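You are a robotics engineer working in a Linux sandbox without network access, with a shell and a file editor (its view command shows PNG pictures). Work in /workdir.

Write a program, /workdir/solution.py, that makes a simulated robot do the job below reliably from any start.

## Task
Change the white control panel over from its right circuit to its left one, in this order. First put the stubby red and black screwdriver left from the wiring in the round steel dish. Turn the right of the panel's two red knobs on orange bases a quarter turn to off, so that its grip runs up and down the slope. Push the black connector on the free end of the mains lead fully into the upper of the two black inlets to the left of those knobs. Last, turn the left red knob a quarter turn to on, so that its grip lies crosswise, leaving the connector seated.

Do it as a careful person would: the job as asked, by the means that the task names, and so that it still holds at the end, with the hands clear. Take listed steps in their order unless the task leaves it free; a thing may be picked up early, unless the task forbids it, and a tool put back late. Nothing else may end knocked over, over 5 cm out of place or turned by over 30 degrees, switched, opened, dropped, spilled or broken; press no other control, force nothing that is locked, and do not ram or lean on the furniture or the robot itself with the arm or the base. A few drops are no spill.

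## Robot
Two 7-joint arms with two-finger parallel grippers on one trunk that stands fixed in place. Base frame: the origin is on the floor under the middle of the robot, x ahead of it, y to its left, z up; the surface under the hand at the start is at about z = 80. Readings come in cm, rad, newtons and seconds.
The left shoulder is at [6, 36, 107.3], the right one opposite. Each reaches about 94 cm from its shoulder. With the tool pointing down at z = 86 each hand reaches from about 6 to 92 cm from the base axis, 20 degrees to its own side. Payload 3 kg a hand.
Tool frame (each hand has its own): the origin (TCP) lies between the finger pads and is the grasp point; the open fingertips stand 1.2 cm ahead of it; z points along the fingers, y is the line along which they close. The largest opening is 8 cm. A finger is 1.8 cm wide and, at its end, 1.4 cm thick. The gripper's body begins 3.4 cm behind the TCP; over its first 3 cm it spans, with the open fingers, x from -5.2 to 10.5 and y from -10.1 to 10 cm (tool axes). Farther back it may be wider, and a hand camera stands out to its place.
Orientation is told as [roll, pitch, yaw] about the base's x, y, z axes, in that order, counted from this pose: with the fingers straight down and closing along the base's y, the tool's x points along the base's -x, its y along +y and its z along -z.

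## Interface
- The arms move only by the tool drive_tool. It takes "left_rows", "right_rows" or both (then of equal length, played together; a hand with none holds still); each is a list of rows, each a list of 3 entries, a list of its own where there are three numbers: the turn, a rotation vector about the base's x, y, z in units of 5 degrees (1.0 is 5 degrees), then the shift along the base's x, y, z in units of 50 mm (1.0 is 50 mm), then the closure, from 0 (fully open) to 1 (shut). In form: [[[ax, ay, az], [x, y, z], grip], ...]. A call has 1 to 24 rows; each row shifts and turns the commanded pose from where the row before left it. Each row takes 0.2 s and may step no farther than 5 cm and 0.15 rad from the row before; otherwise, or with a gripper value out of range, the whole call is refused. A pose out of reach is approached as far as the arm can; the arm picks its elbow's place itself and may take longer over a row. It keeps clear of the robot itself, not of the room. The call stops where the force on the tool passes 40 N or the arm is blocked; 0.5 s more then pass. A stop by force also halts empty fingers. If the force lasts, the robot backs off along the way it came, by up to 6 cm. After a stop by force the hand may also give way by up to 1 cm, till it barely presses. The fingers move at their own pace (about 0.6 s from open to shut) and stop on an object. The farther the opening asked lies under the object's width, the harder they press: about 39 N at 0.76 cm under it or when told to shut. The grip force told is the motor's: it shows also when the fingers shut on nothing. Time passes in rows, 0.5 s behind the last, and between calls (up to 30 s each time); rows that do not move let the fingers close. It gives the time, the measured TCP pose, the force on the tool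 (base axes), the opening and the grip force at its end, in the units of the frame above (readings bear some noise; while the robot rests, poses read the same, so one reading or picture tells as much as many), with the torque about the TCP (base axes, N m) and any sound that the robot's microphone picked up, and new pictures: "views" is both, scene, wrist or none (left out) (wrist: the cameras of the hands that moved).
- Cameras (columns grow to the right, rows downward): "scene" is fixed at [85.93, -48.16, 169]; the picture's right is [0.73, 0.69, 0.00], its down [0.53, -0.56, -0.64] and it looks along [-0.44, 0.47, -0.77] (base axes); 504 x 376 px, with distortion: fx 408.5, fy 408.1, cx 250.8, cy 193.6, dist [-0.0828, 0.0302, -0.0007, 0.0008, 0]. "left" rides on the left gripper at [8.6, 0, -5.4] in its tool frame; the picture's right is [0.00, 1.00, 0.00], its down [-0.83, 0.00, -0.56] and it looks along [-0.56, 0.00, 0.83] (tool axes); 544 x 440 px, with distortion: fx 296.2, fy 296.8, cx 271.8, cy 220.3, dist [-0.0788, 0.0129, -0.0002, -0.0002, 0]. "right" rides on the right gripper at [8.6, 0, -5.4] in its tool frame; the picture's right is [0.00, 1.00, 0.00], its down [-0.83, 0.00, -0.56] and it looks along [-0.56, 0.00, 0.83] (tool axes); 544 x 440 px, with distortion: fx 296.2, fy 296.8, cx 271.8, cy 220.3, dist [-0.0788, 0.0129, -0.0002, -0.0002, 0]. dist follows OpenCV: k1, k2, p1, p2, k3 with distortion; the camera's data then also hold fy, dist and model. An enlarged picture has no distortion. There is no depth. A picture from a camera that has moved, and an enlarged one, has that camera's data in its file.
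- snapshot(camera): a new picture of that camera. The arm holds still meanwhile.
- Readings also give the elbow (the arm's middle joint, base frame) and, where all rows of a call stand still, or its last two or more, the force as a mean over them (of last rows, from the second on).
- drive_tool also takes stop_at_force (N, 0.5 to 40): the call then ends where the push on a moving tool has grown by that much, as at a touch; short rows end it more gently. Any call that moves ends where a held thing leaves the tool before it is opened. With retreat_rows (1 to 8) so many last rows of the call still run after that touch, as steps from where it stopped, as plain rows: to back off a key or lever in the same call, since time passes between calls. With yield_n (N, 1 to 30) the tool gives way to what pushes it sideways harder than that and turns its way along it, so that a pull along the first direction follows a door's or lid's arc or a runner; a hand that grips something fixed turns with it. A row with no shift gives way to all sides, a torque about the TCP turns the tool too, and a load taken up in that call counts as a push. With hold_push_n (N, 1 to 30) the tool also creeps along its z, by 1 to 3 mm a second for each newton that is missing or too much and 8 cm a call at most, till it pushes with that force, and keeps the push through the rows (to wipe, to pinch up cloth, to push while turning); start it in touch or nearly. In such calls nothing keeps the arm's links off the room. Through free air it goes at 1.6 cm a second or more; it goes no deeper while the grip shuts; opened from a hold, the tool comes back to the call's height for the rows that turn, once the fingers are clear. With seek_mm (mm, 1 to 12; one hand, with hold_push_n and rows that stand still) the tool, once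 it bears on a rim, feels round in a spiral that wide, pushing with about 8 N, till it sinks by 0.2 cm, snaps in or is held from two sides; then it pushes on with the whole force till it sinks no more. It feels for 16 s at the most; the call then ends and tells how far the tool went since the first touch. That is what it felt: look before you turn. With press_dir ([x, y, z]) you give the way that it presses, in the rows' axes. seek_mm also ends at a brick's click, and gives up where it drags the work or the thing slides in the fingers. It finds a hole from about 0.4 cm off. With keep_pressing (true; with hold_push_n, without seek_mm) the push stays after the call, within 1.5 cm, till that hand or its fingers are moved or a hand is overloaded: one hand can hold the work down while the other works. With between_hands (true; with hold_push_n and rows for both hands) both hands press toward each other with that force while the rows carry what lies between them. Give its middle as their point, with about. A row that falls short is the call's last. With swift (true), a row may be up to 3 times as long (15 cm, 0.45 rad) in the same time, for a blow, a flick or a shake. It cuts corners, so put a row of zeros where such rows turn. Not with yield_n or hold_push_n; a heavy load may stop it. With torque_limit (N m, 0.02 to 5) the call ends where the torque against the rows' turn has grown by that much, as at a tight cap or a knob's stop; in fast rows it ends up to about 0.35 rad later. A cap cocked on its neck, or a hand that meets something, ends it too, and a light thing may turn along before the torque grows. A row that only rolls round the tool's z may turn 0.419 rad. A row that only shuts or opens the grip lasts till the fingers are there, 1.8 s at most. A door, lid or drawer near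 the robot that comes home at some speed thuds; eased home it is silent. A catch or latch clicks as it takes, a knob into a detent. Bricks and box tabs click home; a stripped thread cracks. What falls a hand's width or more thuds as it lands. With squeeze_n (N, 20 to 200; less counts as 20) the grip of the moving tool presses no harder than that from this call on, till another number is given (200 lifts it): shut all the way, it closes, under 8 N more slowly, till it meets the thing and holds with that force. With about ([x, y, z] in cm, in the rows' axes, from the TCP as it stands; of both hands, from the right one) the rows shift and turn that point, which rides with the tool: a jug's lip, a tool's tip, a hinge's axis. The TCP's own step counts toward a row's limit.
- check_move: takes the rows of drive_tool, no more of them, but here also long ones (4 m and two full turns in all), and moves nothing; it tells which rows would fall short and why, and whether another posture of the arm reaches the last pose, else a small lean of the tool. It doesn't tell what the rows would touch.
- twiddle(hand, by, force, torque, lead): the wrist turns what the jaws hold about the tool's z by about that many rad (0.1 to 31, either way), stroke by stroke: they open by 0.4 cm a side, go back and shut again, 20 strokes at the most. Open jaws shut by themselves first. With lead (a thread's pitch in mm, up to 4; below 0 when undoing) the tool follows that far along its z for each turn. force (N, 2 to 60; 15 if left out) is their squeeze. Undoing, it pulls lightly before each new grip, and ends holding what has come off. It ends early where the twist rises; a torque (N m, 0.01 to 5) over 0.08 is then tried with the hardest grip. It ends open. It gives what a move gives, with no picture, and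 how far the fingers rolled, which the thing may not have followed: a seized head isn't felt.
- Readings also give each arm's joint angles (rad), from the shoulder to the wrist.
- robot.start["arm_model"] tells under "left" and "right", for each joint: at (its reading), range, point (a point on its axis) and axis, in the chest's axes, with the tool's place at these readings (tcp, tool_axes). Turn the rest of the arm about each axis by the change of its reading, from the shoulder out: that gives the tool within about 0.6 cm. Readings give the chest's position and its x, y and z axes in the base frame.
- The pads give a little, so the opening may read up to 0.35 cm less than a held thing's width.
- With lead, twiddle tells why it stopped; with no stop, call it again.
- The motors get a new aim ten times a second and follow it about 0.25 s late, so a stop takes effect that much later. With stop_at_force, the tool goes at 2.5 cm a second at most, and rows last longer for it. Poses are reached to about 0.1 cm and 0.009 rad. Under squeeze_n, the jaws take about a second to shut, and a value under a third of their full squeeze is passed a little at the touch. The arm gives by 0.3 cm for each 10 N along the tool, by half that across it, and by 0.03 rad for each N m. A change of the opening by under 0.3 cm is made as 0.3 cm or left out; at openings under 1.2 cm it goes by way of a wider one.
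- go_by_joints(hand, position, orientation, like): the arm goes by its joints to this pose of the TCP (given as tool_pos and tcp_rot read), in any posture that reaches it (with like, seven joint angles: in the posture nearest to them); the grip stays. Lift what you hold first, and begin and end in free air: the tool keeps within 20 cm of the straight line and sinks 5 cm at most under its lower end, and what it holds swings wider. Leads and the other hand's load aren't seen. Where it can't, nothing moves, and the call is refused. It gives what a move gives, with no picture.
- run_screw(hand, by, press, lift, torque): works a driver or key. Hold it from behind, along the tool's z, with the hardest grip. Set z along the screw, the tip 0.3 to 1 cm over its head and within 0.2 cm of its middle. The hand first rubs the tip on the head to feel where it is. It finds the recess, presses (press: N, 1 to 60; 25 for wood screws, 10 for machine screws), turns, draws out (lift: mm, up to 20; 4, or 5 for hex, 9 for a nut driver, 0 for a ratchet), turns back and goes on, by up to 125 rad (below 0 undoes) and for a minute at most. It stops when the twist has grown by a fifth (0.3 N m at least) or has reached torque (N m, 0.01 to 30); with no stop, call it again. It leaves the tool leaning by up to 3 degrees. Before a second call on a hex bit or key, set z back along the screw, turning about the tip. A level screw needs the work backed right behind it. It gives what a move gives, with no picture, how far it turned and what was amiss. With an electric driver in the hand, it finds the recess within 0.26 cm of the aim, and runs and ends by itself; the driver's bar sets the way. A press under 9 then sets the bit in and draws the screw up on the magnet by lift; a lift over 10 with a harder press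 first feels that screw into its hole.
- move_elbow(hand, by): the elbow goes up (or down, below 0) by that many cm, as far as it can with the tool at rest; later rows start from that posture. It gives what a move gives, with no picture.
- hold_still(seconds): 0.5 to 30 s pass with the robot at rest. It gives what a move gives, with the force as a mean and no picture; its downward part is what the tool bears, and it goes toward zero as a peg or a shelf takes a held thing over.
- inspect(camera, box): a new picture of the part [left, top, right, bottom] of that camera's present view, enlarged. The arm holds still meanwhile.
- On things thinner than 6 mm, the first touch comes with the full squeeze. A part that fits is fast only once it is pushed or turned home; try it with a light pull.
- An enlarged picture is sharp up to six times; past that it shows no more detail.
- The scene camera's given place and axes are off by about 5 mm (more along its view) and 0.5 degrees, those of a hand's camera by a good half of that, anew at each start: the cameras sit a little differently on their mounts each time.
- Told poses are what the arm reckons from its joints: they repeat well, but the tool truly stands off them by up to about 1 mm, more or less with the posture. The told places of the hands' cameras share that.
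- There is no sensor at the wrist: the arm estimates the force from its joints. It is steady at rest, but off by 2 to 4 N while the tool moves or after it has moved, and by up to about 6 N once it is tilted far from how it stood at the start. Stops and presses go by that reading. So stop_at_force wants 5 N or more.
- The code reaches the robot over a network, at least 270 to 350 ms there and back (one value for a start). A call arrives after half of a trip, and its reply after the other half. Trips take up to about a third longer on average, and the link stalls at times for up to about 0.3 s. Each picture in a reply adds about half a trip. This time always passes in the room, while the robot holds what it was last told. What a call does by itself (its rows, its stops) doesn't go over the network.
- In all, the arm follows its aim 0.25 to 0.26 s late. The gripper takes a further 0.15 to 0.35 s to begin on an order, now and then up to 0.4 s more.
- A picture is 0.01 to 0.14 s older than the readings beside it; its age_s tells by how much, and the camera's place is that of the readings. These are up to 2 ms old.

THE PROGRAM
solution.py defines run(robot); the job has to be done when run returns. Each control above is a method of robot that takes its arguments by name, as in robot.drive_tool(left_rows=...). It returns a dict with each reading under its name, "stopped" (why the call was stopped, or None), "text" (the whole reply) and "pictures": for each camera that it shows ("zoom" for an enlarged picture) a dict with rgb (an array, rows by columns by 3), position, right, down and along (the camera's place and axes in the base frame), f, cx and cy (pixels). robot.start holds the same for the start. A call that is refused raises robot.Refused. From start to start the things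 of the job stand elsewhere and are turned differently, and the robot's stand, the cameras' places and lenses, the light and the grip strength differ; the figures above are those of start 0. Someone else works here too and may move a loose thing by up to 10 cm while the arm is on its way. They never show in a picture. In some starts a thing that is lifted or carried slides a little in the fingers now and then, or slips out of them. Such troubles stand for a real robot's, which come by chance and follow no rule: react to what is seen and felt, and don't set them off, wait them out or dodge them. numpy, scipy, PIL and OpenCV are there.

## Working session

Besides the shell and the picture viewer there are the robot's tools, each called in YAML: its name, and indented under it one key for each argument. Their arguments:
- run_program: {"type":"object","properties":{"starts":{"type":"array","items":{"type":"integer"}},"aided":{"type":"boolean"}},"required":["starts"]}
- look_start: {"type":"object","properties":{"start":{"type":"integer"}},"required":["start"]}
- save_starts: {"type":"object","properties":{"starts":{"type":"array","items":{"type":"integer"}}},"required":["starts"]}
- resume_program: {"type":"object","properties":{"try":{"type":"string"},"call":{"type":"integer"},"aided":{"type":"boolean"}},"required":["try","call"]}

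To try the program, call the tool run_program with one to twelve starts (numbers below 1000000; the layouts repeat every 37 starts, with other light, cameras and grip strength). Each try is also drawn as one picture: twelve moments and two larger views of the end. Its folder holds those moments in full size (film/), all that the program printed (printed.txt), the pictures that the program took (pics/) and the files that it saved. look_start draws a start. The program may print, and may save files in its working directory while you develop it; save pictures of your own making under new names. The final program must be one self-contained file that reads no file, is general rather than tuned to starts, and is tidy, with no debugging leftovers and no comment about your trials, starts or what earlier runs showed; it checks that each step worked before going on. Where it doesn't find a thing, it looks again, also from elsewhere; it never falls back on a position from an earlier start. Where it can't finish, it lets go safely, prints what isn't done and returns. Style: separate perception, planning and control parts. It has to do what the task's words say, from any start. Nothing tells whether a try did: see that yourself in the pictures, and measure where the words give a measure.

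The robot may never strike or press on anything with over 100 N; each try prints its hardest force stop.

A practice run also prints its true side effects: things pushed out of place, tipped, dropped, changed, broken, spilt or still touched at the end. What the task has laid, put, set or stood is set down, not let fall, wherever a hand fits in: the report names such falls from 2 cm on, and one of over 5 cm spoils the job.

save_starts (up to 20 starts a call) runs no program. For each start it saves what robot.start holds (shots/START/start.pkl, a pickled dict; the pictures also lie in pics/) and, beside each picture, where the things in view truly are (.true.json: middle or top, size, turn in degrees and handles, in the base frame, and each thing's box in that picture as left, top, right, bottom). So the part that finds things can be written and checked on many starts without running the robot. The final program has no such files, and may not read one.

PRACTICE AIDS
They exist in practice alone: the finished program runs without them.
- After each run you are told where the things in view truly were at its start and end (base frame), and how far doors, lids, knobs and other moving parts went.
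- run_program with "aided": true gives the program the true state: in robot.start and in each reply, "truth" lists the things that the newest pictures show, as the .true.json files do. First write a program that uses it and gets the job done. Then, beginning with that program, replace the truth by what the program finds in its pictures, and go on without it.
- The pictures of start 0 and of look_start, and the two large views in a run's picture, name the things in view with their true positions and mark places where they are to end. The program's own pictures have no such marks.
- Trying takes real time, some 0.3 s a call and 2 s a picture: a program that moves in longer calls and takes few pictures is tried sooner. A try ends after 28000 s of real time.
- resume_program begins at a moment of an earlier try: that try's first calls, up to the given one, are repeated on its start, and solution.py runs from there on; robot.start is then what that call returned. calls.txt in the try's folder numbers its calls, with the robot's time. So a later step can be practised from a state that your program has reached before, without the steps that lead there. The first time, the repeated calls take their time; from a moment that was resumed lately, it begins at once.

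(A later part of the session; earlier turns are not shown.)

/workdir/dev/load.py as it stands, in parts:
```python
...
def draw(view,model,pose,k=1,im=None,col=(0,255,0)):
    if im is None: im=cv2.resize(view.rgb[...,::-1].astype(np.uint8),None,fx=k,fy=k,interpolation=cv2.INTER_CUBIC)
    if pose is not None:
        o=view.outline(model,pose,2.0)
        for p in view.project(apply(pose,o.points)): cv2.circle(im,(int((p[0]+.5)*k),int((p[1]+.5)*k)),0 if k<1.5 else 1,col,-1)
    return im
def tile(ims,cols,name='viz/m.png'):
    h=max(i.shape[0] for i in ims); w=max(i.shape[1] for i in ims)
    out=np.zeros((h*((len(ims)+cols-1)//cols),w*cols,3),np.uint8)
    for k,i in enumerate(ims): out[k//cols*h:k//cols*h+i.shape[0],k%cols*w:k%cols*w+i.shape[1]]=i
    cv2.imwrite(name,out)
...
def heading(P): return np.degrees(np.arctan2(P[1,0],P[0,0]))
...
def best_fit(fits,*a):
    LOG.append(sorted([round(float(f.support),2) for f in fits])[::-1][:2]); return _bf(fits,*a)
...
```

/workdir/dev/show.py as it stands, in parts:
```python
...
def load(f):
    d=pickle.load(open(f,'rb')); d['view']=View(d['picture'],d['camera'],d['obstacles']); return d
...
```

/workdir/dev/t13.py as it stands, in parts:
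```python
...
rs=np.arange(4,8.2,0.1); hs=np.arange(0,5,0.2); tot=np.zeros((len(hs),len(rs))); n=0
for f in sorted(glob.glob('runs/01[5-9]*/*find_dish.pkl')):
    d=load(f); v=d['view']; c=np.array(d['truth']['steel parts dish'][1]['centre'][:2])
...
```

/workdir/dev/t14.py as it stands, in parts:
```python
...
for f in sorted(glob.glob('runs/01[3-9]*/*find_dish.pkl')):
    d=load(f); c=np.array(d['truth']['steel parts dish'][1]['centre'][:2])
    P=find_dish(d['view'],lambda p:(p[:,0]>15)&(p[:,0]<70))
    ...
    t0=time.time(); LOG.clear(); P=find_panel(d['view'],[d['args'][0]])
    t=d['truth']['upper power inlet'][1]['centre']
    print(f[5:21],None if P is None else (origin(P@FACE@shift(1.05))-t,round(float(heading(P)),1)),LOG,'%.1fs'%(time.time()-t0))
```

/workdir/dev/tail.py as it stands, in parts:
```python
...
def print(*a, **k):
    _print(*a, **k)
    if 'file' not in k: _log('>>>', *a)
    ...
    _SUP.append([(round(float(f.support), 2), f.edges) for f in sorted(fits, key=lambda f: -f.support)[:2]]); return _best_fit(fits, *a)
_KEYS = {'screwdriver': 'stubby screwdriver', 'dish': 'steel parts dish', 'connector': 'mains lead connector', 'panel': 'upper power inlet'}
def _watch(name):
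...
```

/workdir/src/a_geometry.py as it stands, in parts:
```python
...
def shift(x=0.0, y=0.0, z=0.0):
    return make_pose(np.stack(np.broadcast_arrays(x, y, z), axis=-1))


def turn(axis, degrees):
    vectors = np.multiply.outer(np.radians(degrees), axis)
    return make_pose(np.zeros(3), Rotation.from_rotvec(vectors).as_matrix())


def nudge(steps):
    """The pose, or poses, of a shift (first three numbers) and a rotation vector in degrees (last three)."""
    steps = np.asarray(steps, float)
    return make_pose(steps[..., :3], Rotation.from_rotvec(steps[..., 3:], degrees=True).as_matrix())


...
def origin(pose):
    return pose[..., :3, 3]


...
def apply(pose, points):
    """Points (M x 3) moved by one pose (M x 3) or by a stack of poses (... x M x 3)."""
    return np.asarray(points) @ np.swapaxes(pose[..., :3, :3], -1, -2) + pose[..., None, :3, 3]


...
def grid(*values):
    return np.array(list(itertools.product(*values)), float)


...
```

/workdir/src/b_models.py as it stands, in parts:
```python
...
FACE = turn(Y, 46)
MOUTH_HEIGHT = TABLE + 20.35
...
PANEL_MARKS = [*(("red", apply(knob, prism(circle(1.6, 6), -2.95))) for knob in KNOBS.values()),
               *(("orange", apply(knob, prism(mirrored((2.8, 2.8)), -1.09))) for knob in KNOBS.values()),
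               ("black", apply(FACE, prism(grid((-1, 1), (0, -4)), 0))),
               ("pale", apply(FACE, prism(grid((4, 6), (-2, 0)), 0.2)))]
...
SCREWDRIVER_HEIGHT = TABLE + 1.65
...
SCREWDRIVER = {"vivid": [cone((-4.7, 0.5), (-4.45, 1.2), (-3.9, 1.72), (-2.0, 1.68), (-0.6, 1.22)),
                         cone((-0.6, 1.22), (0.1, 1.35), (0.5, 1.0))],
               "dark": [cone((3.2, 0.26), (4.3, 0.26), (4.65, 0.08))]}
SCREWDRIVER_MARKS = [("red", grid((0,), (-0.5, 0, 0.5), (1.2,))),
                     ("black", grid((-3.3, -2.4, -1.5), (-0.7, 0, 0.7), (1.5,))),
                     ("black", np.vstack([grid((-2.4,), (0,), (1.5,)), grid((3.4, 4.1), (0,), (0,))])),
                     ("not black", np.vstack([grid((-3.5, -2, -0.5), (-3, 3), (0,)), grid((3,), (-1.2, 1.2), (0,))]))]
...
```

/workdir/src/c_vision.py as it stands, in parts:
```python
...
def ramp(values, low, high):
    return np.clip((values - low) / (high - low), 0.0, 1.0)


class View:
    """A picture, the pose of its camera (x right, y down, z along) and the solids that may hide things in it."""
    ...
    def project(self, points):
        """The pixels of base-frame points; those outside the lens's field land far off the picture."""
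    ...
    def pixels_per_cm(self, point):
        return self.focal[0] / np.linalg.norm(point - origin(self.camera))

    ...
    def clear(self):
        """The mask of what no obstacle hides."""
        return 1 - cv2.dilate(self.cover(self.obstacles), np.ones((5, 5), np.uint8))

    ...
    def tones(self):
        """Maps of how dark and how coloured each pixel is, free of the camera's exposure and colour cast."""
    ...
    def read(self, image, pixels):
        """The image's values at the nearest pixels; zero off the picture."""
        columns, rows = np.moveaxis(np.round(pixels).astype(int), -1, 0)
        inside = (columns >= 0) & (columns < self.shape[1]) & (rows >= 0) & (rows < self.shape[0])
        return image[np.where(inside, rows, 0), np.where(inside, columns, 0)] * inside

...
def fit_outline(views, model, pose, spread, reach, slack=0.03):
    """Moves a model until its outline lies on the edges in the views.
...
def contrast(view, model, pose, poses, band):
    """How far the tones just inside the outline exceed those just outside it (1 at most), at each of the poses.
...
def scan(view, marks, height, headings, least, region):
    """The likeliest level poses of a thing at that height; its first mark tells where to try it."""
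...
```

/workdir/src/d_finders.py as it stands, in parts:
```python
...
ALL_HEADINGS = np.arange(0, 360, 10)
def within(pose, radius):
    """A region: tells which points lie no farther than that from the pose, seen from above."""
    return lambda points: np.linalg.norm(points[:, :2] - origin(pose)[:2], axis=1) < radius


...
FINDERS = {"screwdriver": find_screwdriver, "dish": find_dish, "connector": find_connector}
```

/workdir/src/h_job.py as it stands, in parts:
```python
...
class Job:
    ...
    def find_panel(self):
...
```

```bash
cd /workdir && cat dev/show.py dev/load.py; python dev/show.py 3 runs/023_start41/v000_find_panel.pkl runs/023_start41/v026_find_panel.pkl runs/023_start45/v009_find_screwdriver.pkl runs/023_start45/v019_find_screwdriver.pkl runs/023_start45/v024_find_screwdriver.pkl runs/023_start45/v058_find_screwdriver.pkl
```

```text
# show.py out cols files... : recorded views with the fitted outline
exec(open('/workdir/dev/load.py').read())
def load(f):
    d=pickle.load(open(f,'rb')); d['view']=View(d['picture'],d['camera'],d['obstacles']); return d
def picture(f):
    d=load(f); name=f.split('/')[-1]
    model=next((m for k,m in (('screwdriver',SCREWDRIVER),('dish',DISH),('lying',SLOTTED_CONNECTOR),('plugged',PLUGGED_CONNECTOR),('connector',CONNECTOR),('panel',PANEL)) if k in name),None)
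    im=draw(d['view'],model,d['out'] if isinstance(d['out'],np.ndarray) else None)
    im[d['view'].clear==0]=im[d['view'].clear==0]*np.array([1,.8,.8])
    cv2.putText(im,f.split('/')[-2][4:]+' '+name[:-4],(4,14),0,.5,(0,255,255),1); return im
if __name__=='__main__' and len(sys.argv)>2: tile([picture(f) for f in sys.argv[2:]],int(sys.argv[1]))
import pickle,json,glob,sys,time
for _f in sorted(glob.glob('/workdir/src/[a-y]_*.py')): exec(open(_f).read())
np.set_printoptions(suppress=True,linewidth=170,precision=2)
def draw(view,model,pose,k=1,im=None,col=(0,255,0)):
    if im is None: im=cv2.resize(view.rgb[...,::-1].astype(np.uint8),None,fx=k,fy=k,interpolation=cv2.INTER_CUBIC)
    if pose is not None:
        o=view.outline(model,pose,2.0)
        for p in view.project(apply(pose,o.points)): cv2.circle(im,(int((p[0]+.5)*k),int((p[1]+.5)*k)),0 if k<1.5 else 1,col,-1)
    return im
def tile(ims,cols,name='viz/m.png'):
    h=max(i.shape[0] for i in ims); w=max(i.shape[1] for i in ims)
    out=np.zeros((h*((len(ims)+cols-1)//cols),w*cols,3),np.uint8)
    for k,i in enumerate(ims): out[k//cols*h:k//cols*h+i.shape[0],k%cols*w:k%cols*w+i.shape[1]]=i
    cv2.imwrite(name,out)
def mkview(p,st,mounts):
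    h=min(HANDS,key=lambda h:np.linalg.norm(np.array(st[h+'_tool_pos'])-p['position']))
    A=np.column_stack([p['right'],p['down'],p['along']])
    if np.linalg.norm(np.array(st[h+'_tool_pos'])-p['position'])>12: return View(p,make_pose(p['position'],A))
    T=make_pose(st[h+'_tool_pos'],A@CAMERA[:3,:3].T)
    return View(p,T@mounts[h],[apply(T,c) for c in finger_solids(st[h+'_width'])])
def heading(P): return np.degrees(np.arctan2(P[1,0],P[0,0]))
_bf=best_fit; LOG=[]
def best_fit(fits,*a):
    LOG.append(sorted([round(float(f.support),2) for f in fits])[::-1][:2]); return _bf(fits,*a)
RIM = np.column_stack([circle(DISH_RADIUS, 48), np.full(48, DISH_DEPTH)]); DISH={"dark":[RIM]}
```

View /workdir/viz/m.png

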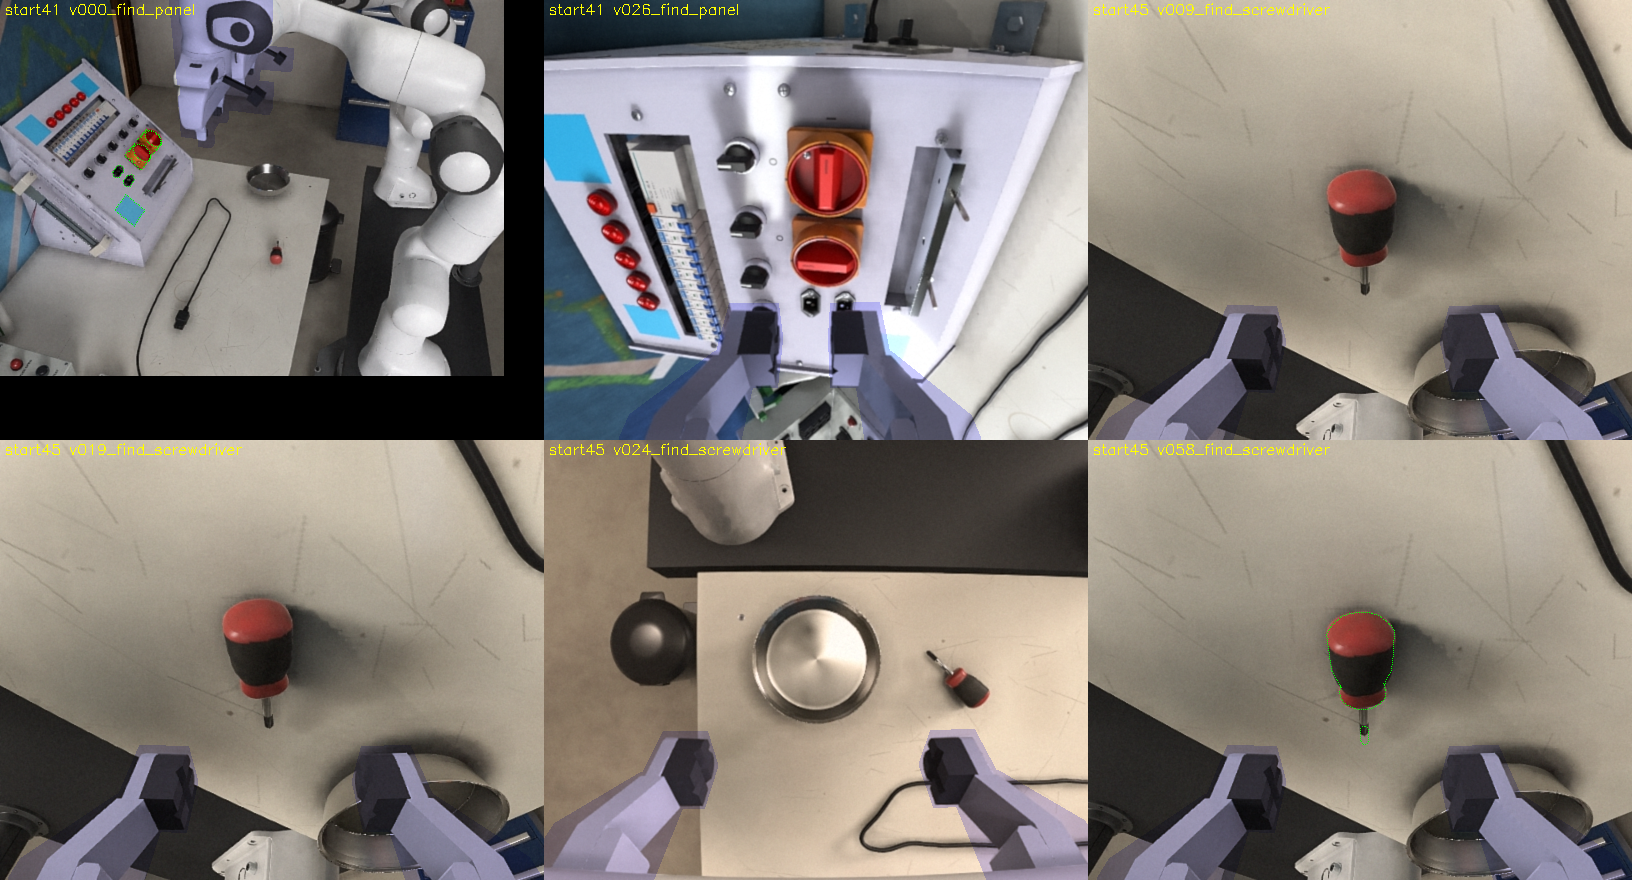

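```bash
cd /workdir && cat > dev/t15.py <<'P'
exec(open('/workdir/dev/show.py').read().split("if __name__")[0])
d=load('runs/023_start41/v026_find_panel.pkl'); v=d['view']
P=shift(87.4-0.75,10.1,MOUTH_HEIGHT)
for tone,pts in PANEL_MARKS: print(tone, v.read(v.tones[tone], v.project(apply(P,pts))))
ims=[cv2.cvtColor((np.clip(v.tones[t],0,1)*255).astype(np.uint8),cv2.COLOR_GRAY2BGR) for t in ('red','orange','black')]
d=load('runs/023_start45/v009_find_screwdriver.pkl'); v=d['view']
g=scan(v, SCREWDRIVER_MARKS, SCREWDRIVER_HEIGHT, ALL_HEADINGS, 0.1, within(shift(32,-5),18))
for q in g:
    f=fit_outline([v],SCREWDRIVER,q,(0.5, 0.5, 0.1, 0.1, 1, 10),0.8,0.06); print(origin(q),heading(q),'->',origin(f.pose),heading(f.pose),f.support)
ims+=[cv2.cvtColor((np.clip(v.tones[t],0,1)*255).astype(np.uint8),cv2.COLOR_GRAY2BGR) for t in ('red','black','vivid')]
tile(ims,3)
P
python dev/t15.py
```

```text
red [1.  1.  1.  1.  1.  0.9]
red [1.   1.   0.98 1.   1.   1.  ]
orange [0.   0.   0.22 0.51]
orange [0.  0.7 0.  1. ]
black [1. 1. 1. 0.]
pale [1. 1. 1. 1.]
[33.5  -5.5  81.65] -140.0 -> [33.1  -5.45 81.67] -138.08892706689915 0.34523809523809523
[36.   -2.   81.65] 70.0 -> [35.63 -2.06 81.65] 75.29991876570296 0.2
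[32.5  -4.5  81.65] 170.0 -> [32.65 -4.82 81.67] 175.9735757307364 0.23255813953488372
[32.5  -5.   81.65] -170.0 -> [32.58 -5.08 81.66] -173.06362300006958 0.32941176470588235
[35.   -1.5  81.65] 89.99999999999999 -> [34.95 -1.89 81.66] 101.95901407532764 0.3763440860215054
[36.   -2.   81.65] 50.00000000000001 -> [35.56 -2.25 81.67] 49.84321644696826 0.48936170212765956
[36.   -3.   81.65] 29.999999999999996 -> [36.01 -3.   81.64] 28.3502312841986 0.40860215053763443
[35.   -2.5  81.65] 109.99999999999999 -> [35.11 -2.33 81.65] 103.54170159815992 0.22340425531914893
```

View /workdir/viz/m.png

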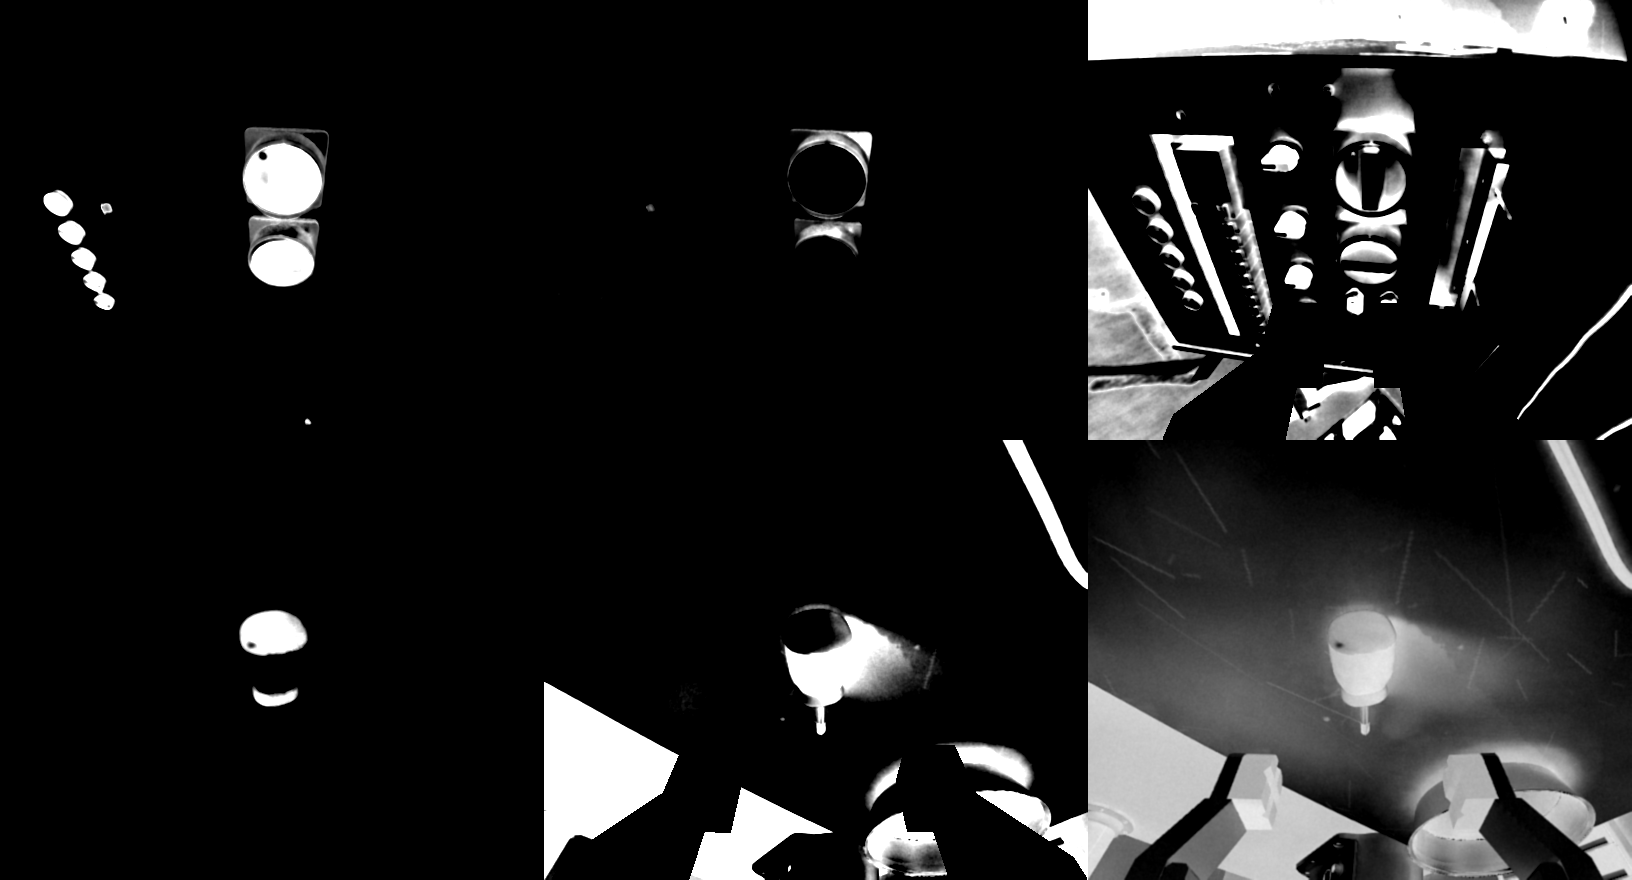

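```bash
cd /workdir && cat > dev/reg.py <<'P'
# reg.py finder [runs glob] : finder over recorded views against the truth
exec(open('/workdir/dev/show.py').read().split("if __name__")[0])
from multiprocessing import Pool
import os
if os.path.exists('dev/try.py') and 'try' in sys.argv: exec(open('dev/try.py').read())
KEY={'screwdriver':'stubby screwdriver','dish':'steel parts dish','connector':'mains lead connector','panel':'upper power inlet'}
name=sys.argv[1]
def job(f):
    d=load(f); v=d['view']; n=int(f.split('/')[-1][1:4]); t=d['truth'].get(KEY[name]); LOG.clear(); t0=time.time()
    if name=='panel':
        if t is None: 
            for g in sorted(glob.glob(os.path.dirname(f)+'/v*_refine_panel.pkl'))[:1]: t=load(g)['truth'].get(KEY[name])
        if t is None: return None
        out=find_panel(v); t=(n,t[1])
        err=None if out is None else origin(out@FACE@shift(1.05))-t[1]['centre']; dh=None if out is None else heading(out)
    else:
        out=FINDERS[name](v,lambda p:(p[:,0]>15)&(p[:,0]<66))
        if t is None or t[0]!=n: t=None
        err=None if out is None or t is None else origin(out)-t[1]['centre']
        dh=None if err is None or name=='dish' else (heading(out)-t[1]['yaw']-(90 if name=='connector' else 0)+180)%360-180
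    vis=t is not None and v.read(v.clear,v.project(np.array(t[1]['centre'],float)))>0
    return f,out is not None,t,vis,err,dh,(LOG[-1] if LOG else []),time.time()-t0,np.linalg.norm(origin(v.camera)-t[1]['centre']) if t else 0
fs=[f for g in ('runs/01[5-9]*','runs/0[2-9]*','runs/[1-9]*') for f in sorted(glob.glob(f'{g}/v*_find_{name}.pkl'))]
fs=[f for f in fs if os.path.getsize(f)>0 and load(f)['truth'] or f.endswith('v000_find_panel.pkl')]
with Pool(2) as p: R=[r for r in p.map(job,fs) if r]
good=[]
for f,found,t,vis,err,dh,sup,dt,dist in R:
    tol=3.5 if dist>70 else 0.7
    if found and err is not None and np.linalg.norm(err[:2])<tol and (dh is None or abs(dh)<8): good.append((np.linalg.norm(err[:2]),abs(dh or 0),sup[0] if sup else 0,dt)); continue
    if not found and not vis: continue
    print('MISS' if not found else 'WRONG',f[5:-4].replace('_find_'+name,''),'d%.0f'%dist,err,dh and round(dh),sup,t and t[1])
g=np.array(good); print(len(R),'views',len(g),'good; err/dh/sup/time pct 5,50,95,100\n',np.percentile(g,[5,50,95,100],axis=0).T)
P
python dev/reg.py screwdriver | cut -c1-170; python dev/reg.py panel | cut -c1-120
```

```text
WRONG 019_start16/v009 d21 [-0.49 -0.08 -0.04] -12 [0.7, 0.51] {'centre': [57.3, -16.8, 81.7], 'yaw': -107.0, 'tilt': 43}
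WRONG 019_start30/v020 d45 [-0.19 -0.6   0.25] 11 [0.82, 0.56] {'centre': [34.4, -12.7, 81.4], 'yaw': 175.0, 'tilt': 100}
MISS 023_start45/v009 d17 None None [0.49, 0.41] {'centre': [32.7, -5.5, 81.6], 'yaw': -133.0, 'tilt': 0}
WRONG 023_start45/v014 d41 [-0.02 -0.74  0.05] -4 [0.68, 0.44] {'centre': [32.7, -5.5, 81.6], 'yaw': -133.0, 'tilt': 0}
MISS 023_start45/v019 d17 None None [0.39, 0.35] {'centre': [32.7, -5.5, 81.6], 'yaw': -133.0, 'tilt': 0}
MISS 023_start45/v024 d41 None None [0.62, 0.46] {'centre': [32.7, -5.5, 81.6], 'yaw': -133.0, 'tilt': 0}
MISS 023_start45/v032 d17 None None [0.44, 0.37] {'centre': [32.7, -5.5, 81.6], 'yaw': -133.0, 'tilt': 0}
MISS 023_start45/v037 d41 None None [0.57, 0.46] {'centre': [32.7, -5.5, 81.6], 'yaw': -133.0, 'tilt': 0}
MISS 023_start45/v045 d17 None None [0.51, 0.36] {'centre': [32.7, -5.5, 81.6], 'yaw': -133.0, 'tilt': 0}
MISS 023_start45/v050 d41 None None [0.62, 0.46] {'centre': [32.7, -5.5, 81.6], 'yaw': -133.0, 'tilt': 0}
MISS 023_start46/v020 d39 None None [0.58, 0.37] {'centre': [36.8, -8.7, 81.6], 'yaw': -123.0, 'tilt': 64}
93 views 82 good; err/dh/sup/time pct 5,50,95,100
 [[0.04 0.13 0.4  0.58]
 [0.14 1.15 6.16 6.9 ]
 [0.74 0.89 1.   1.  ]
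 [0.27 0.32 0.45 0.51]]
MISS 019_start0/v068 d17 None None [] {'centre': [77.4, -4.9, 99.6], 'yaw': -90.0, 'tilt': 44}
MISS 019_start14/v069 d17 None None [] {'centre': [77.4, 0.1, 99.6], 'yaw': -90.0, 'tilt': 44}
MISS 019_start16/v036 d32 None None [] {'centre': [92.4, -14.9, 99.6], 'yaw': -90.0, 'tilt': 44}
MISS 019_start16/v076 d17 None None [] {'centre': [92.4, -14.9, 99.6], 'yaw': -90.0, 'tilt': 44}
MISS 019_start16/v087 d28 None None [] {'centre': [92.4, -14.9, 99.6], 'yaw': -90.0, 'tilt': 44}
MISS 019_start16/v107 d28 None None [] {'centre': [92.4, -14.9, 99.6], 'yaw': -90.0, 'tilt': 44}
MISS 019_start3/v069 d18 None None [] {'centre': [87.4, 10.1, 99.6], 'yaw': -90.0, 'tilt': 44}
MISS 019_start3/v081 d28 None None [] {'centre': [87.4, 10.1, 99.6], 'yaw': -90.0, 'tilt': 44}
MISS 019_start3/v103 d28 None None [] {'centre': [87.4, 10.1, 99.6], 'yaw': -90.0, 'tilt': 44}
MISS 019_start30/v083 d18 None None [] {'centre': [82.4, -4.9, 99.6], 'yaw': -90.0, 'tilt': 44}
MISS 019_start5/v029 d32 None None [] {'centre': [82.4, 5.1, 99.6], 'yaw': -90.0, 'tilt': 44}
MISS 019_start5/v069 d18 None None [] {'centre': [82.4, 5.1, 99.6], 'yaw': -90.0, 'tilt': 44}
MISS 019_start5/v081 d28 None None [] {'centre': [82.4, 5.1, 99.6], 'yaw': -90.0, 'tilt': 44}
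MISS 019_start5/v103 d28 None None [] {'centre': [82.4, 5.1, 99.6], 'yaw': -90.0, 'tilt': 44}
MISS 023_start38/v071 d17 None None [] {'centre': [77.4, 0.1, 99.6], 'yaw': -90.0, 'tilt': 44}
MISS 023_start39/v066 d17 None None [] {'centre': [82.4, 5.1, 99.6], 'yaw': -90.0, 'tilt': 44}
MISS 023_start39/v084 d28 None None [] {'centre': [82.4, 5.1, 99.6], 'yaw': -90.0, 'tilt': 44}
MISS 023_start39/v106 d28 None None [] {'centre': [82.4, 5.1, 99.6], 'yaw': -90.0, 'tilt': 44}
MISS 023_start41/v026 d37 None None [] {'centre': [87.4, 10.1, 99.6], 'yaw': -90.0, 'tilt': 44}
MISS 023_start41/v032 d37 None None [] {'centre': [87.4, 10.1, 99.6], 'yaw': -90.0, 'tilt': 44}
MISS 023_start41/v038 d37 None None [] {'centre': [87.4, 10.1, 99.6], 'yaw': -90.0, 'tilt': 44}
MISS 023_start41/v044 d37 None None [] {'centre': [87.4, 10.1, 99.6], 'yaw': -90.0, 'tilt': 44}
MISS 023_start41/v050 d37 None None [] {'centre': [87.4, 10.1, 99.6], 'yaw': -90.0, 'tilt': 44}
MISS 023_start41/v056 d37 None None [] {'centre': [87.4, 10.1, 99.6], 'yaw': -90.0, 'tilt': 44}
MISS 023_start41/v062 d37 None None [] {'centre': [87.4, 10.1, 99.6], 'yaw': -90.0, 'tilt': 44}
MISS 023_start41/v068 d37 None None [] {'centre': [87.4, 10.1, 99.6], 'yaw': -90.0, 'tilt': 44}
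MISS 023_start43/v029 d32 None None [] {'centre': [82.4, 0.1, 99.6], 'yaw': -90.0, 'tilt': 44}
MISS 023_start43/v075 d17 None None [] {'centre': [82.4, 0.1, 99.6], 'yaw': -90.0, 'tilt': 44}
MISS 023_start43/v094 d28 None None [] {'centre': [82.4, 0.1, 99.6], 'yaw': -90.0, 'tilt': 44}
MISS 023_start43/v116 d28 None None [] {'centre': [82.4, 0.1, 99.6], 'yaw': -90.0, 'tilt': 44}
MISS 023_start45/v117 d18 None None [] {'centre': [77.4, 0.1, 99.6], 'yaw': -90.0, 'tilt': 44}
MISS 023_start46/v048 d31 None None [] {'centre': [82.4, 5.1, 99.6], 'yaw': -90.0, 'tilt': 44}
MISS 023_start46/v087 d17 None None [] {'centre': [82.4, 5.1, 99.6], 'yaw': -90.0, 'tilt': 44}
MISS 023_start46/v105 d27 None None [] {'centre': [82.4, 5.1, 99.6], 'yaw': -90.0, 'tilt': 44}
MISS 023_start46/v127 d27 None None [] {'centre': [82.4, 5.1, 99.6], 'yaw': -90.0, 'tilt': 44}
MISS 023_start47/v075 d17 None None [] {'centre': [82.4, 5.1, 99.6], 'yaw': -90.0, 'tilt': 44}
MISS 023_start47/v092 d28 None None [] {'centre': [82.4, 5.1, 99.6], 'yaw': -90.0, 'tilt': 44}
MISS 023_start47/v114 d28 None None [] {'centre': [82.4, 5.1, 99.6], 'yaw': -90.0, 'tilt': 44}
MISS 023_start48/v026 d37 None None [] {'centre': [82.4, -4.9, 99.6], 'yaw': -90.0, 'tilt': 44}
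MISS 023_start48/v069 d17 None None [] {'centre': [82.4, -4.9, 99.6], 'yaw': -90.0, 'tilt': 44}
MISS 023_start49/v043 d32 None None [] {'centre': [82.4, 5.1, 99.6], 'yaw': -90.0, 'tilt': 44}
MISS 023_start49/v082 d18 None None [] {'centre': [82.4, 5.1, 99.6], 'yaw': -90.0, 'tilt': 44}
MISS 023_start49/v101 d28 None None [] {'centre': [82.4, 5.1, 99.6], 'yaw': -90.0, 'tilt': 44}
MISS 023_start49/v123 d28 None None [] {'centre': [82.4, 5.1, 99.6], 'yaw': -90.0, 'tilt': 44}
MISS 023_start50/v042 d31 None None [] {'centre': [82.4, 5.1, 99.6], 'yaw': -90.0, 'tilt': 44}
MISS 023_start50/v082 d17 None None [] {'centre': [82.4, 5.1, 99.6], 'yaw': -90.0, 'tilt': 44}
MISS 023_start50/v103 d28 None None [] {'centre': [82.4, 5.1, 99.6], 'yaw': -90.0, 'tilt': 44}
MISS 023_start50/v125 d28 None None [] {'centre': [82.4, 5.1, 99.6], 'yaw': -90.0, 'tilt': 44}
MISS 023_start52/v029 d32 None None [] {'centre': [82.4, 5.1, 99.6], 'yaw': -90.0, 'tilt': 44}
MISS 023_start52/v069 d18 None None [] {'centre': [82.4, 5.1, 99.6], 'yaw': -90.0, 'tilt': 44}
MISS 023_start52/v088 d28 None None [] {'centre': [82.4, 5.1, 99.6], 'yaw': -90.0, 'tilt': 44}
MISS 023_start52/v110 d28 None None [] {'centre': [82.4, 5.1, 99.6], 'yaw': -90.0, 'tilt': 44}
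MISS 023_start54/v068 d17 None None [] {'centre': [87.4, 0.1, 99.6], 'yaw': -90.0, 'tilt': 44}
MISS 023_start54/v087 d28 None None [] {'centre': [87.4, 0.1, 99.6], 'yaw': -90.0, 'tilt': 44}
MISS 023_start54/v109 d28 None None [] {'centre': [87.4, 0.1, 99.6], 'yaw': -90.0, 'tilt': 44}
184 views 129 good; err/dh/sup/time pct 5,50,95,100
 [[0.03 0.09 0.82 2.52]
 [0.03 0.19 0.58 0.84]
 [0.71 0.88 0.94 0.95]
 [0.16 0.2  0.31 0.43]]
```

```bash
cd /workdir && cat > dev/t16.py <<'P'
exec(open('/workdir/dev/show.py').read().split("if __name__")[0])
xs=np.arange(-4.6,0.6,0.3); r=np.interp(xs,[-4.7,-4.45,-3.9,-2,-0.6,0.1,0.5],[.5,1.2,1.72,1.68,1.22,1.35,1.0])
print(' '.join('%4.1f'%x for x in xs))
ims=[]
for f in sorted(glob.glob('runs/023*/v009_find_screwdriver.pkl'))+['runs/019_start30/v025_find_screwdriver.pkl','runs/023_start46/v020_find_screwdriver.pkl','runs/019_start16/v009_find_screwdriver.pkl','runs/019_start30/v020_find_screwdriver.pkl']:
    d=load(f); v=d['view']; t=d['truth']['stubby screwdriver'][1]
    P=shift(*t['centre'])@turn(Z,t['yaw'])
    print(' '.join('%4.1f'%x for x in v.read(v.tones['red'],v.project(apply(P,np.column_stack([xs,0*xs,r]))))),t['tilt'])
    c=v.project(origin(P@shift(-1.5))); k=int(6*v.pixels_per_cm(origin(P)))
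    im=cv2.getRectSubPix(draw(v,SCREWDRIVER,None),(2*k,2*k),tuple(map(float,c))); ims.append(cv2.resize(im,(200,200),interpolation=cv2.INTER_CUBIC))
tile(ims,8)
P
python dev/t16.py
```

```text
-4.6 -4.3 -4.0 -3.7 -3.4 -3.1 -2.8 -2.5 -2.2 -1.9 -1.6 -1.3 -1.0 -0.7 -0.4 -0.1  0.2  0.5
 0.0  1.0  0.7  0.0  0.0  0.0  0.0  0.0  0.0  0.0  0.0  0.0  0.0  0.0  1.0  1.0  1.0  1.0 0
 1.0  0.3  1.0  1.0  0.0  0.0  0.0  0.0  0.0  0.0  0.0  0.0  0.0  0.4  1.0  1.0  0.0  0.0 0
 0.3  0.7  0.6  0.0  0.0  0.0  0.0  0.0  0.0  0.0  0.0  0.0  0.0  0.0  1.0  1.0  1.0  1.0 0
 1.0  1.0  1.0  0.7  0.0  0.0  0.0  0.0  0.0  0.0  0.0  0.0  0.0  0.9  1.0  1.0  0.0  0.0 0
 1.0  1.0  1.0  1.0  0.0  0.0  0.0  0.0  0.0  0.0  0.0  0.0  0.0  0.5  1.0  1.0  0.0  0.0 0
 1.0  1.0  1.0  1.0  0.0  0.0  0.0  0.0  0.0  0.0  0.0  0.0  0.0  0.6  1.0  1.0  0.3  0.0 0
 0.9  0.9  0.9  0.0  0.0  0.0  0.0  0.0  0.0  0.0  0.0  0.0  0.0  0.0  0.6  1.0  1.0  1.0 0
 0.3  0.9  0.7  0.0  0.0  0.0  0.0  0.0  0.0  0.0  0.0  0.0  0.0  0.0  1.0  1.0  1.0  1.0 0
 0.0  0.4  0.5  0.3  0.0  0.0  0.0  0.0  0.0  0.0  0.0  0.0  0.0  0.0  0.6  1.0  1.0  1.0 21
 0.0  0.0  0.0  0.0  0.0  0.0  0.0  0.0  0.0  0.0  0.0  0.0  0.0  0.0  1.0  1.0  1.0  1.0 0
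 0.0  0.9  0.4  0.0  0.0  0.0  0.0  0.0  0.0  0.0  0.0  0.0  0.0  0.0  1.0  1.0  1.0  1.0 0
 0.5  0.8  0.8  0.0  0.0  0.0  0.0  0.0  0.0  0.0  0.0  0.0  0.0  0.0  1.0  1.0  1.0  1.0 0
 0.8  0.9  0.9  1.0  1.0  0.0  0.0  0.0  0.0  0.0  0.0  0.0  0.0  0.0  0.8  1.0  1.0  1.0 100
 0.4  0.6  0.7  0.0  0.0  0.0  0.0  0.0  0.0  0.0  0.0  0.0  0.0  0.1  0.8  0.7  0.9  1.0 64
 1.0  1.0  1.0  1.0  1.0  0.2  0.0  0.0  0.0  0.0  0.0  0.0  0.0  0.0  0.0  0.5  0.7  1.0 43
 0.0  0.0  1.0  1.0  0.0  0.0  0.0  0.0  0.0  0.0  0.0  0.0  0.0  0.0  0.0  0.2  0.7  0.6 100
```

View /workdir/viz/m.png

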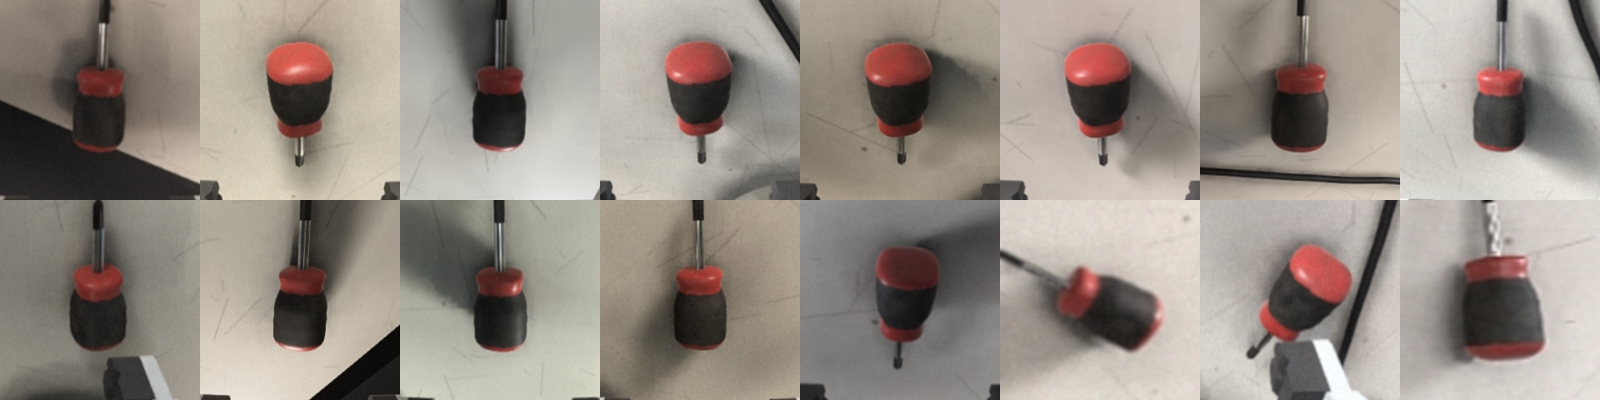

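```bash
cd /workdir && cat > dev/try.py <<'P'
SCREWDRIVER_MARKS = [("red", grid((-0.1,), (-0.7, 0, 0.7), (1.1,))),
                     ("black", grid((-3.1, -2.3, -1.5), (-0.9, 0, 0.9), (1.5,))),
                     ("red", np.vstack([grid((-0.1,), (0,), (1.2,)), grid((-4.1,), (-0.8, 0, 0.8), (1.5,))])),
                     ("black", np.vstack([grid((-2.4,), (-0.4, 0.4), (1.5,)), grid((3.4, 4.1), (0,), (0,))])),
                     ("not black", np.vstack([grid((-3.5, -2, -0.5), (-3, 3), (0,)), grid((3,), (-1.2, 1.2), (0,))]))]
def find_screwdriver(view, region):
    guesses = scan(view, SCREWDRIVER_MARKS, SCREWDRIVER_HEIGHT, ALL_HEADINGS, 0.05, region)
    return best_fit([fit_near(view, SCREWDRIVER, guess, (0.5, 0.5, 0.15, 0.1, 1.5, 8), 0.06) for guess in guesses], 0.65)
def fit_near(view, model, pose, spread, slack=0.03):
    ranges = [np.linspace(-2, 2, 9) * size if size > least else (0,) for size, least in zip(spread, [0.2] * 3 + [2] * 3)]
    guesses = pose @ nudge(grid(*ranges))
    guess = guesses[contrast(view, model, pose, guesses, 0.25).argmax()]
    return max((fit_outline([view], model, start, spread, 0.4, slack) for start in (guess, pose)), key=lambda fit: fit.support)
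FINDERS['screwdriver']=find_screwdriver
PANEL_MARKS = [(("painted" if t=="orange" else t),p) for t,p in PANEL_MARKS]
_tones=View.tones.func
def tones(self):
    t=_tones(self); t['painted']=ramp(t['warm'],0.2,0.4); return t
View.tones=cached_property(tones); View.tones.__set_name__(View,'tones')
P
python dev/reg.py screwdriver try | cut -c1-170; python dev/reg.py panel try | grep -v " d1[78] " | cut -c1-50 | tail -32 | paste - - 
```

```text
WRONG 019_start16/v009 d21 [-0.48 -0.1  -0.06] -12 [0.75, 0.69] {'centre': [57.3, -16.8, 81.7], 'yaw': -107.0, 'tilt': 43}
MISS 019_start16/v016 d15 None None [0.64, 0.61] {'centre': [57.2, -16.8, 81.7], 'yaw': -107.0, 'tilt': 42}
WRONG 019_start30/v020 d45 [-0.17 -0.49  0.26] 12 [0.87, 0.84] {'centre': [34.4, -12.7, 81.4], 'yaw': 175.0, 'tilt': 100}
93 views 90 good; err/dh/sup/time pct 5,50,95,100
 [[0.03 0.12 0.38 0.6 ]
 [0.18 1.23 5.4  7.3 ]
 [0.77 0.9  1.   1.  ]
 [0.49 0.55 0.7  0.76]]
MISS 019_start16/v036 d32 None None [0.43, 0.21] {	MISS 019_start3/v081 d28 None None [] {'centre': [
MISS 019_start3/v103 d28 None None [] {'centre': [	MISS 023_start39/v084 d28 None None [] {'centre': 
MISS 023_start39/v106 d28 None None [] {'centre': 	MISS 023_start43/v116 d28 None None [] {'centre': 
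MISS 023_start46/v105 d27 None None [] {'centre': 	MISS 023_start46/v127 d27 None None [] {'centre': 
MISS 023_start47/v092 d28 None None [] {'centre': 	MISS 023_start47/v114 d28 None None [] {'centre': 
MISS 023_start49/v123 d28 None None [] {'centre': 	MISS 023_start50/v103 d28 None None [] {'centre': 
MISS 023_start52/v088 d28 None None [] {'centre': 	MISS 023_start54/v087 d28 None None [] {'centre': 
MISS 023_start54/v109 d28 None None [] {'centre': 	184 views 152 good; err/dh/sup/time pct 5,50,95,10
 [[0.03 0.09 0.8  2.67]	 [0.02 0.19 0.57 0.84]
 [0.7  0.87 0.94 0.95]	 [0.19 0.3  0.35 0.49]]
```

```bash
cd /workdir && cat > dev/t17.py <<'P'
exec(open('/workdir/dev/show.py').read().split("if __name__")[0]); exec(open('dev/try.py').read())
ims=[]
for f in ['runs/019_start16/v009','runs/019_start16/v016','runs/019_start30/v020','runs/019_start30/v025','runs/023_start45/v009','runs/023_start46/v020']:
    d=load(f+'_find_screwdriver.pkl'); v=d['view']; t=d['truth']['stubby screwdriver'][1]
    guesses = scan(v, SCREWDRIVER_MARKS, SCREWDRIVER_HEIGHT, ALL_HEADINGS, 0.05, within(shift(*t['centre']),18))
    F=max([fit_near(v, SCREWDRIVER, guess, (0.5, 0.5, 0.15, 0.1, 1.5, 8), 0.1) for guess in guesses],key=lambda f:f.support); P=F.pose
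    print(f,F.support,origin(P),heading(P),t)
    c=v.project(origin(P@shift(-0.5))); k=int(7*v.pixels_per_cm(origin(P)))
    im=cv2.getRectSubPix(draw(v,SCREWDRIVER,P),(2*k,2*k),tuple(map(float,c))); ims.append(cv2.resize(im,(260,260),interpolation=cv2.INTER_CUBIC))
tile(ims,6)
P
python dev/t17.py
```

```text
runs/019_start16/v009 0.859375 [ 56.84 -16.9   81.65] -119.02100639444606 {'centre': [57.3, -16.8, 81.7], 'yaw': -107.0, 'tilt': 43}
runs/019_start16/v016 0.8617021276595744 [ 57.14 -16.53  81.71] -112.23921243316637 {'centre': [57.2, -16.8, 81.7], 'yaw': -107.0, 'tilt': 42}
runs/019_start30/v020 0.868421052631579 [ 34.23 -13.19  81.66] -172.50746906969155 {'centre': [34.4, -12.7, 81.4], 'yaw': 175.0, 'tilt': 100}
runs/019_start30/v025 0.9259259259259259 [ 34.25 -13.11  81.61] -178.83560259685126 {'centre': [34.4, -12.7, 81.4], 'yaw': 175.0, 'tilt': 100}
runs/023_start45/v009 0.926829268292683 [32.66 -5.47 81.65] -133.16875422000467 {'centre': [32.7, -5.5, 81.6], 'yaw': -133.0, 'tilt': 0}
runs/023_start46/v020 0.8780487804878049 [37.12 -8.81 81.65] -115.69968112817514 {'centre': [36.8, -8.7, 81.6], 'yaw': -123.0, 'tilt': 64}
```

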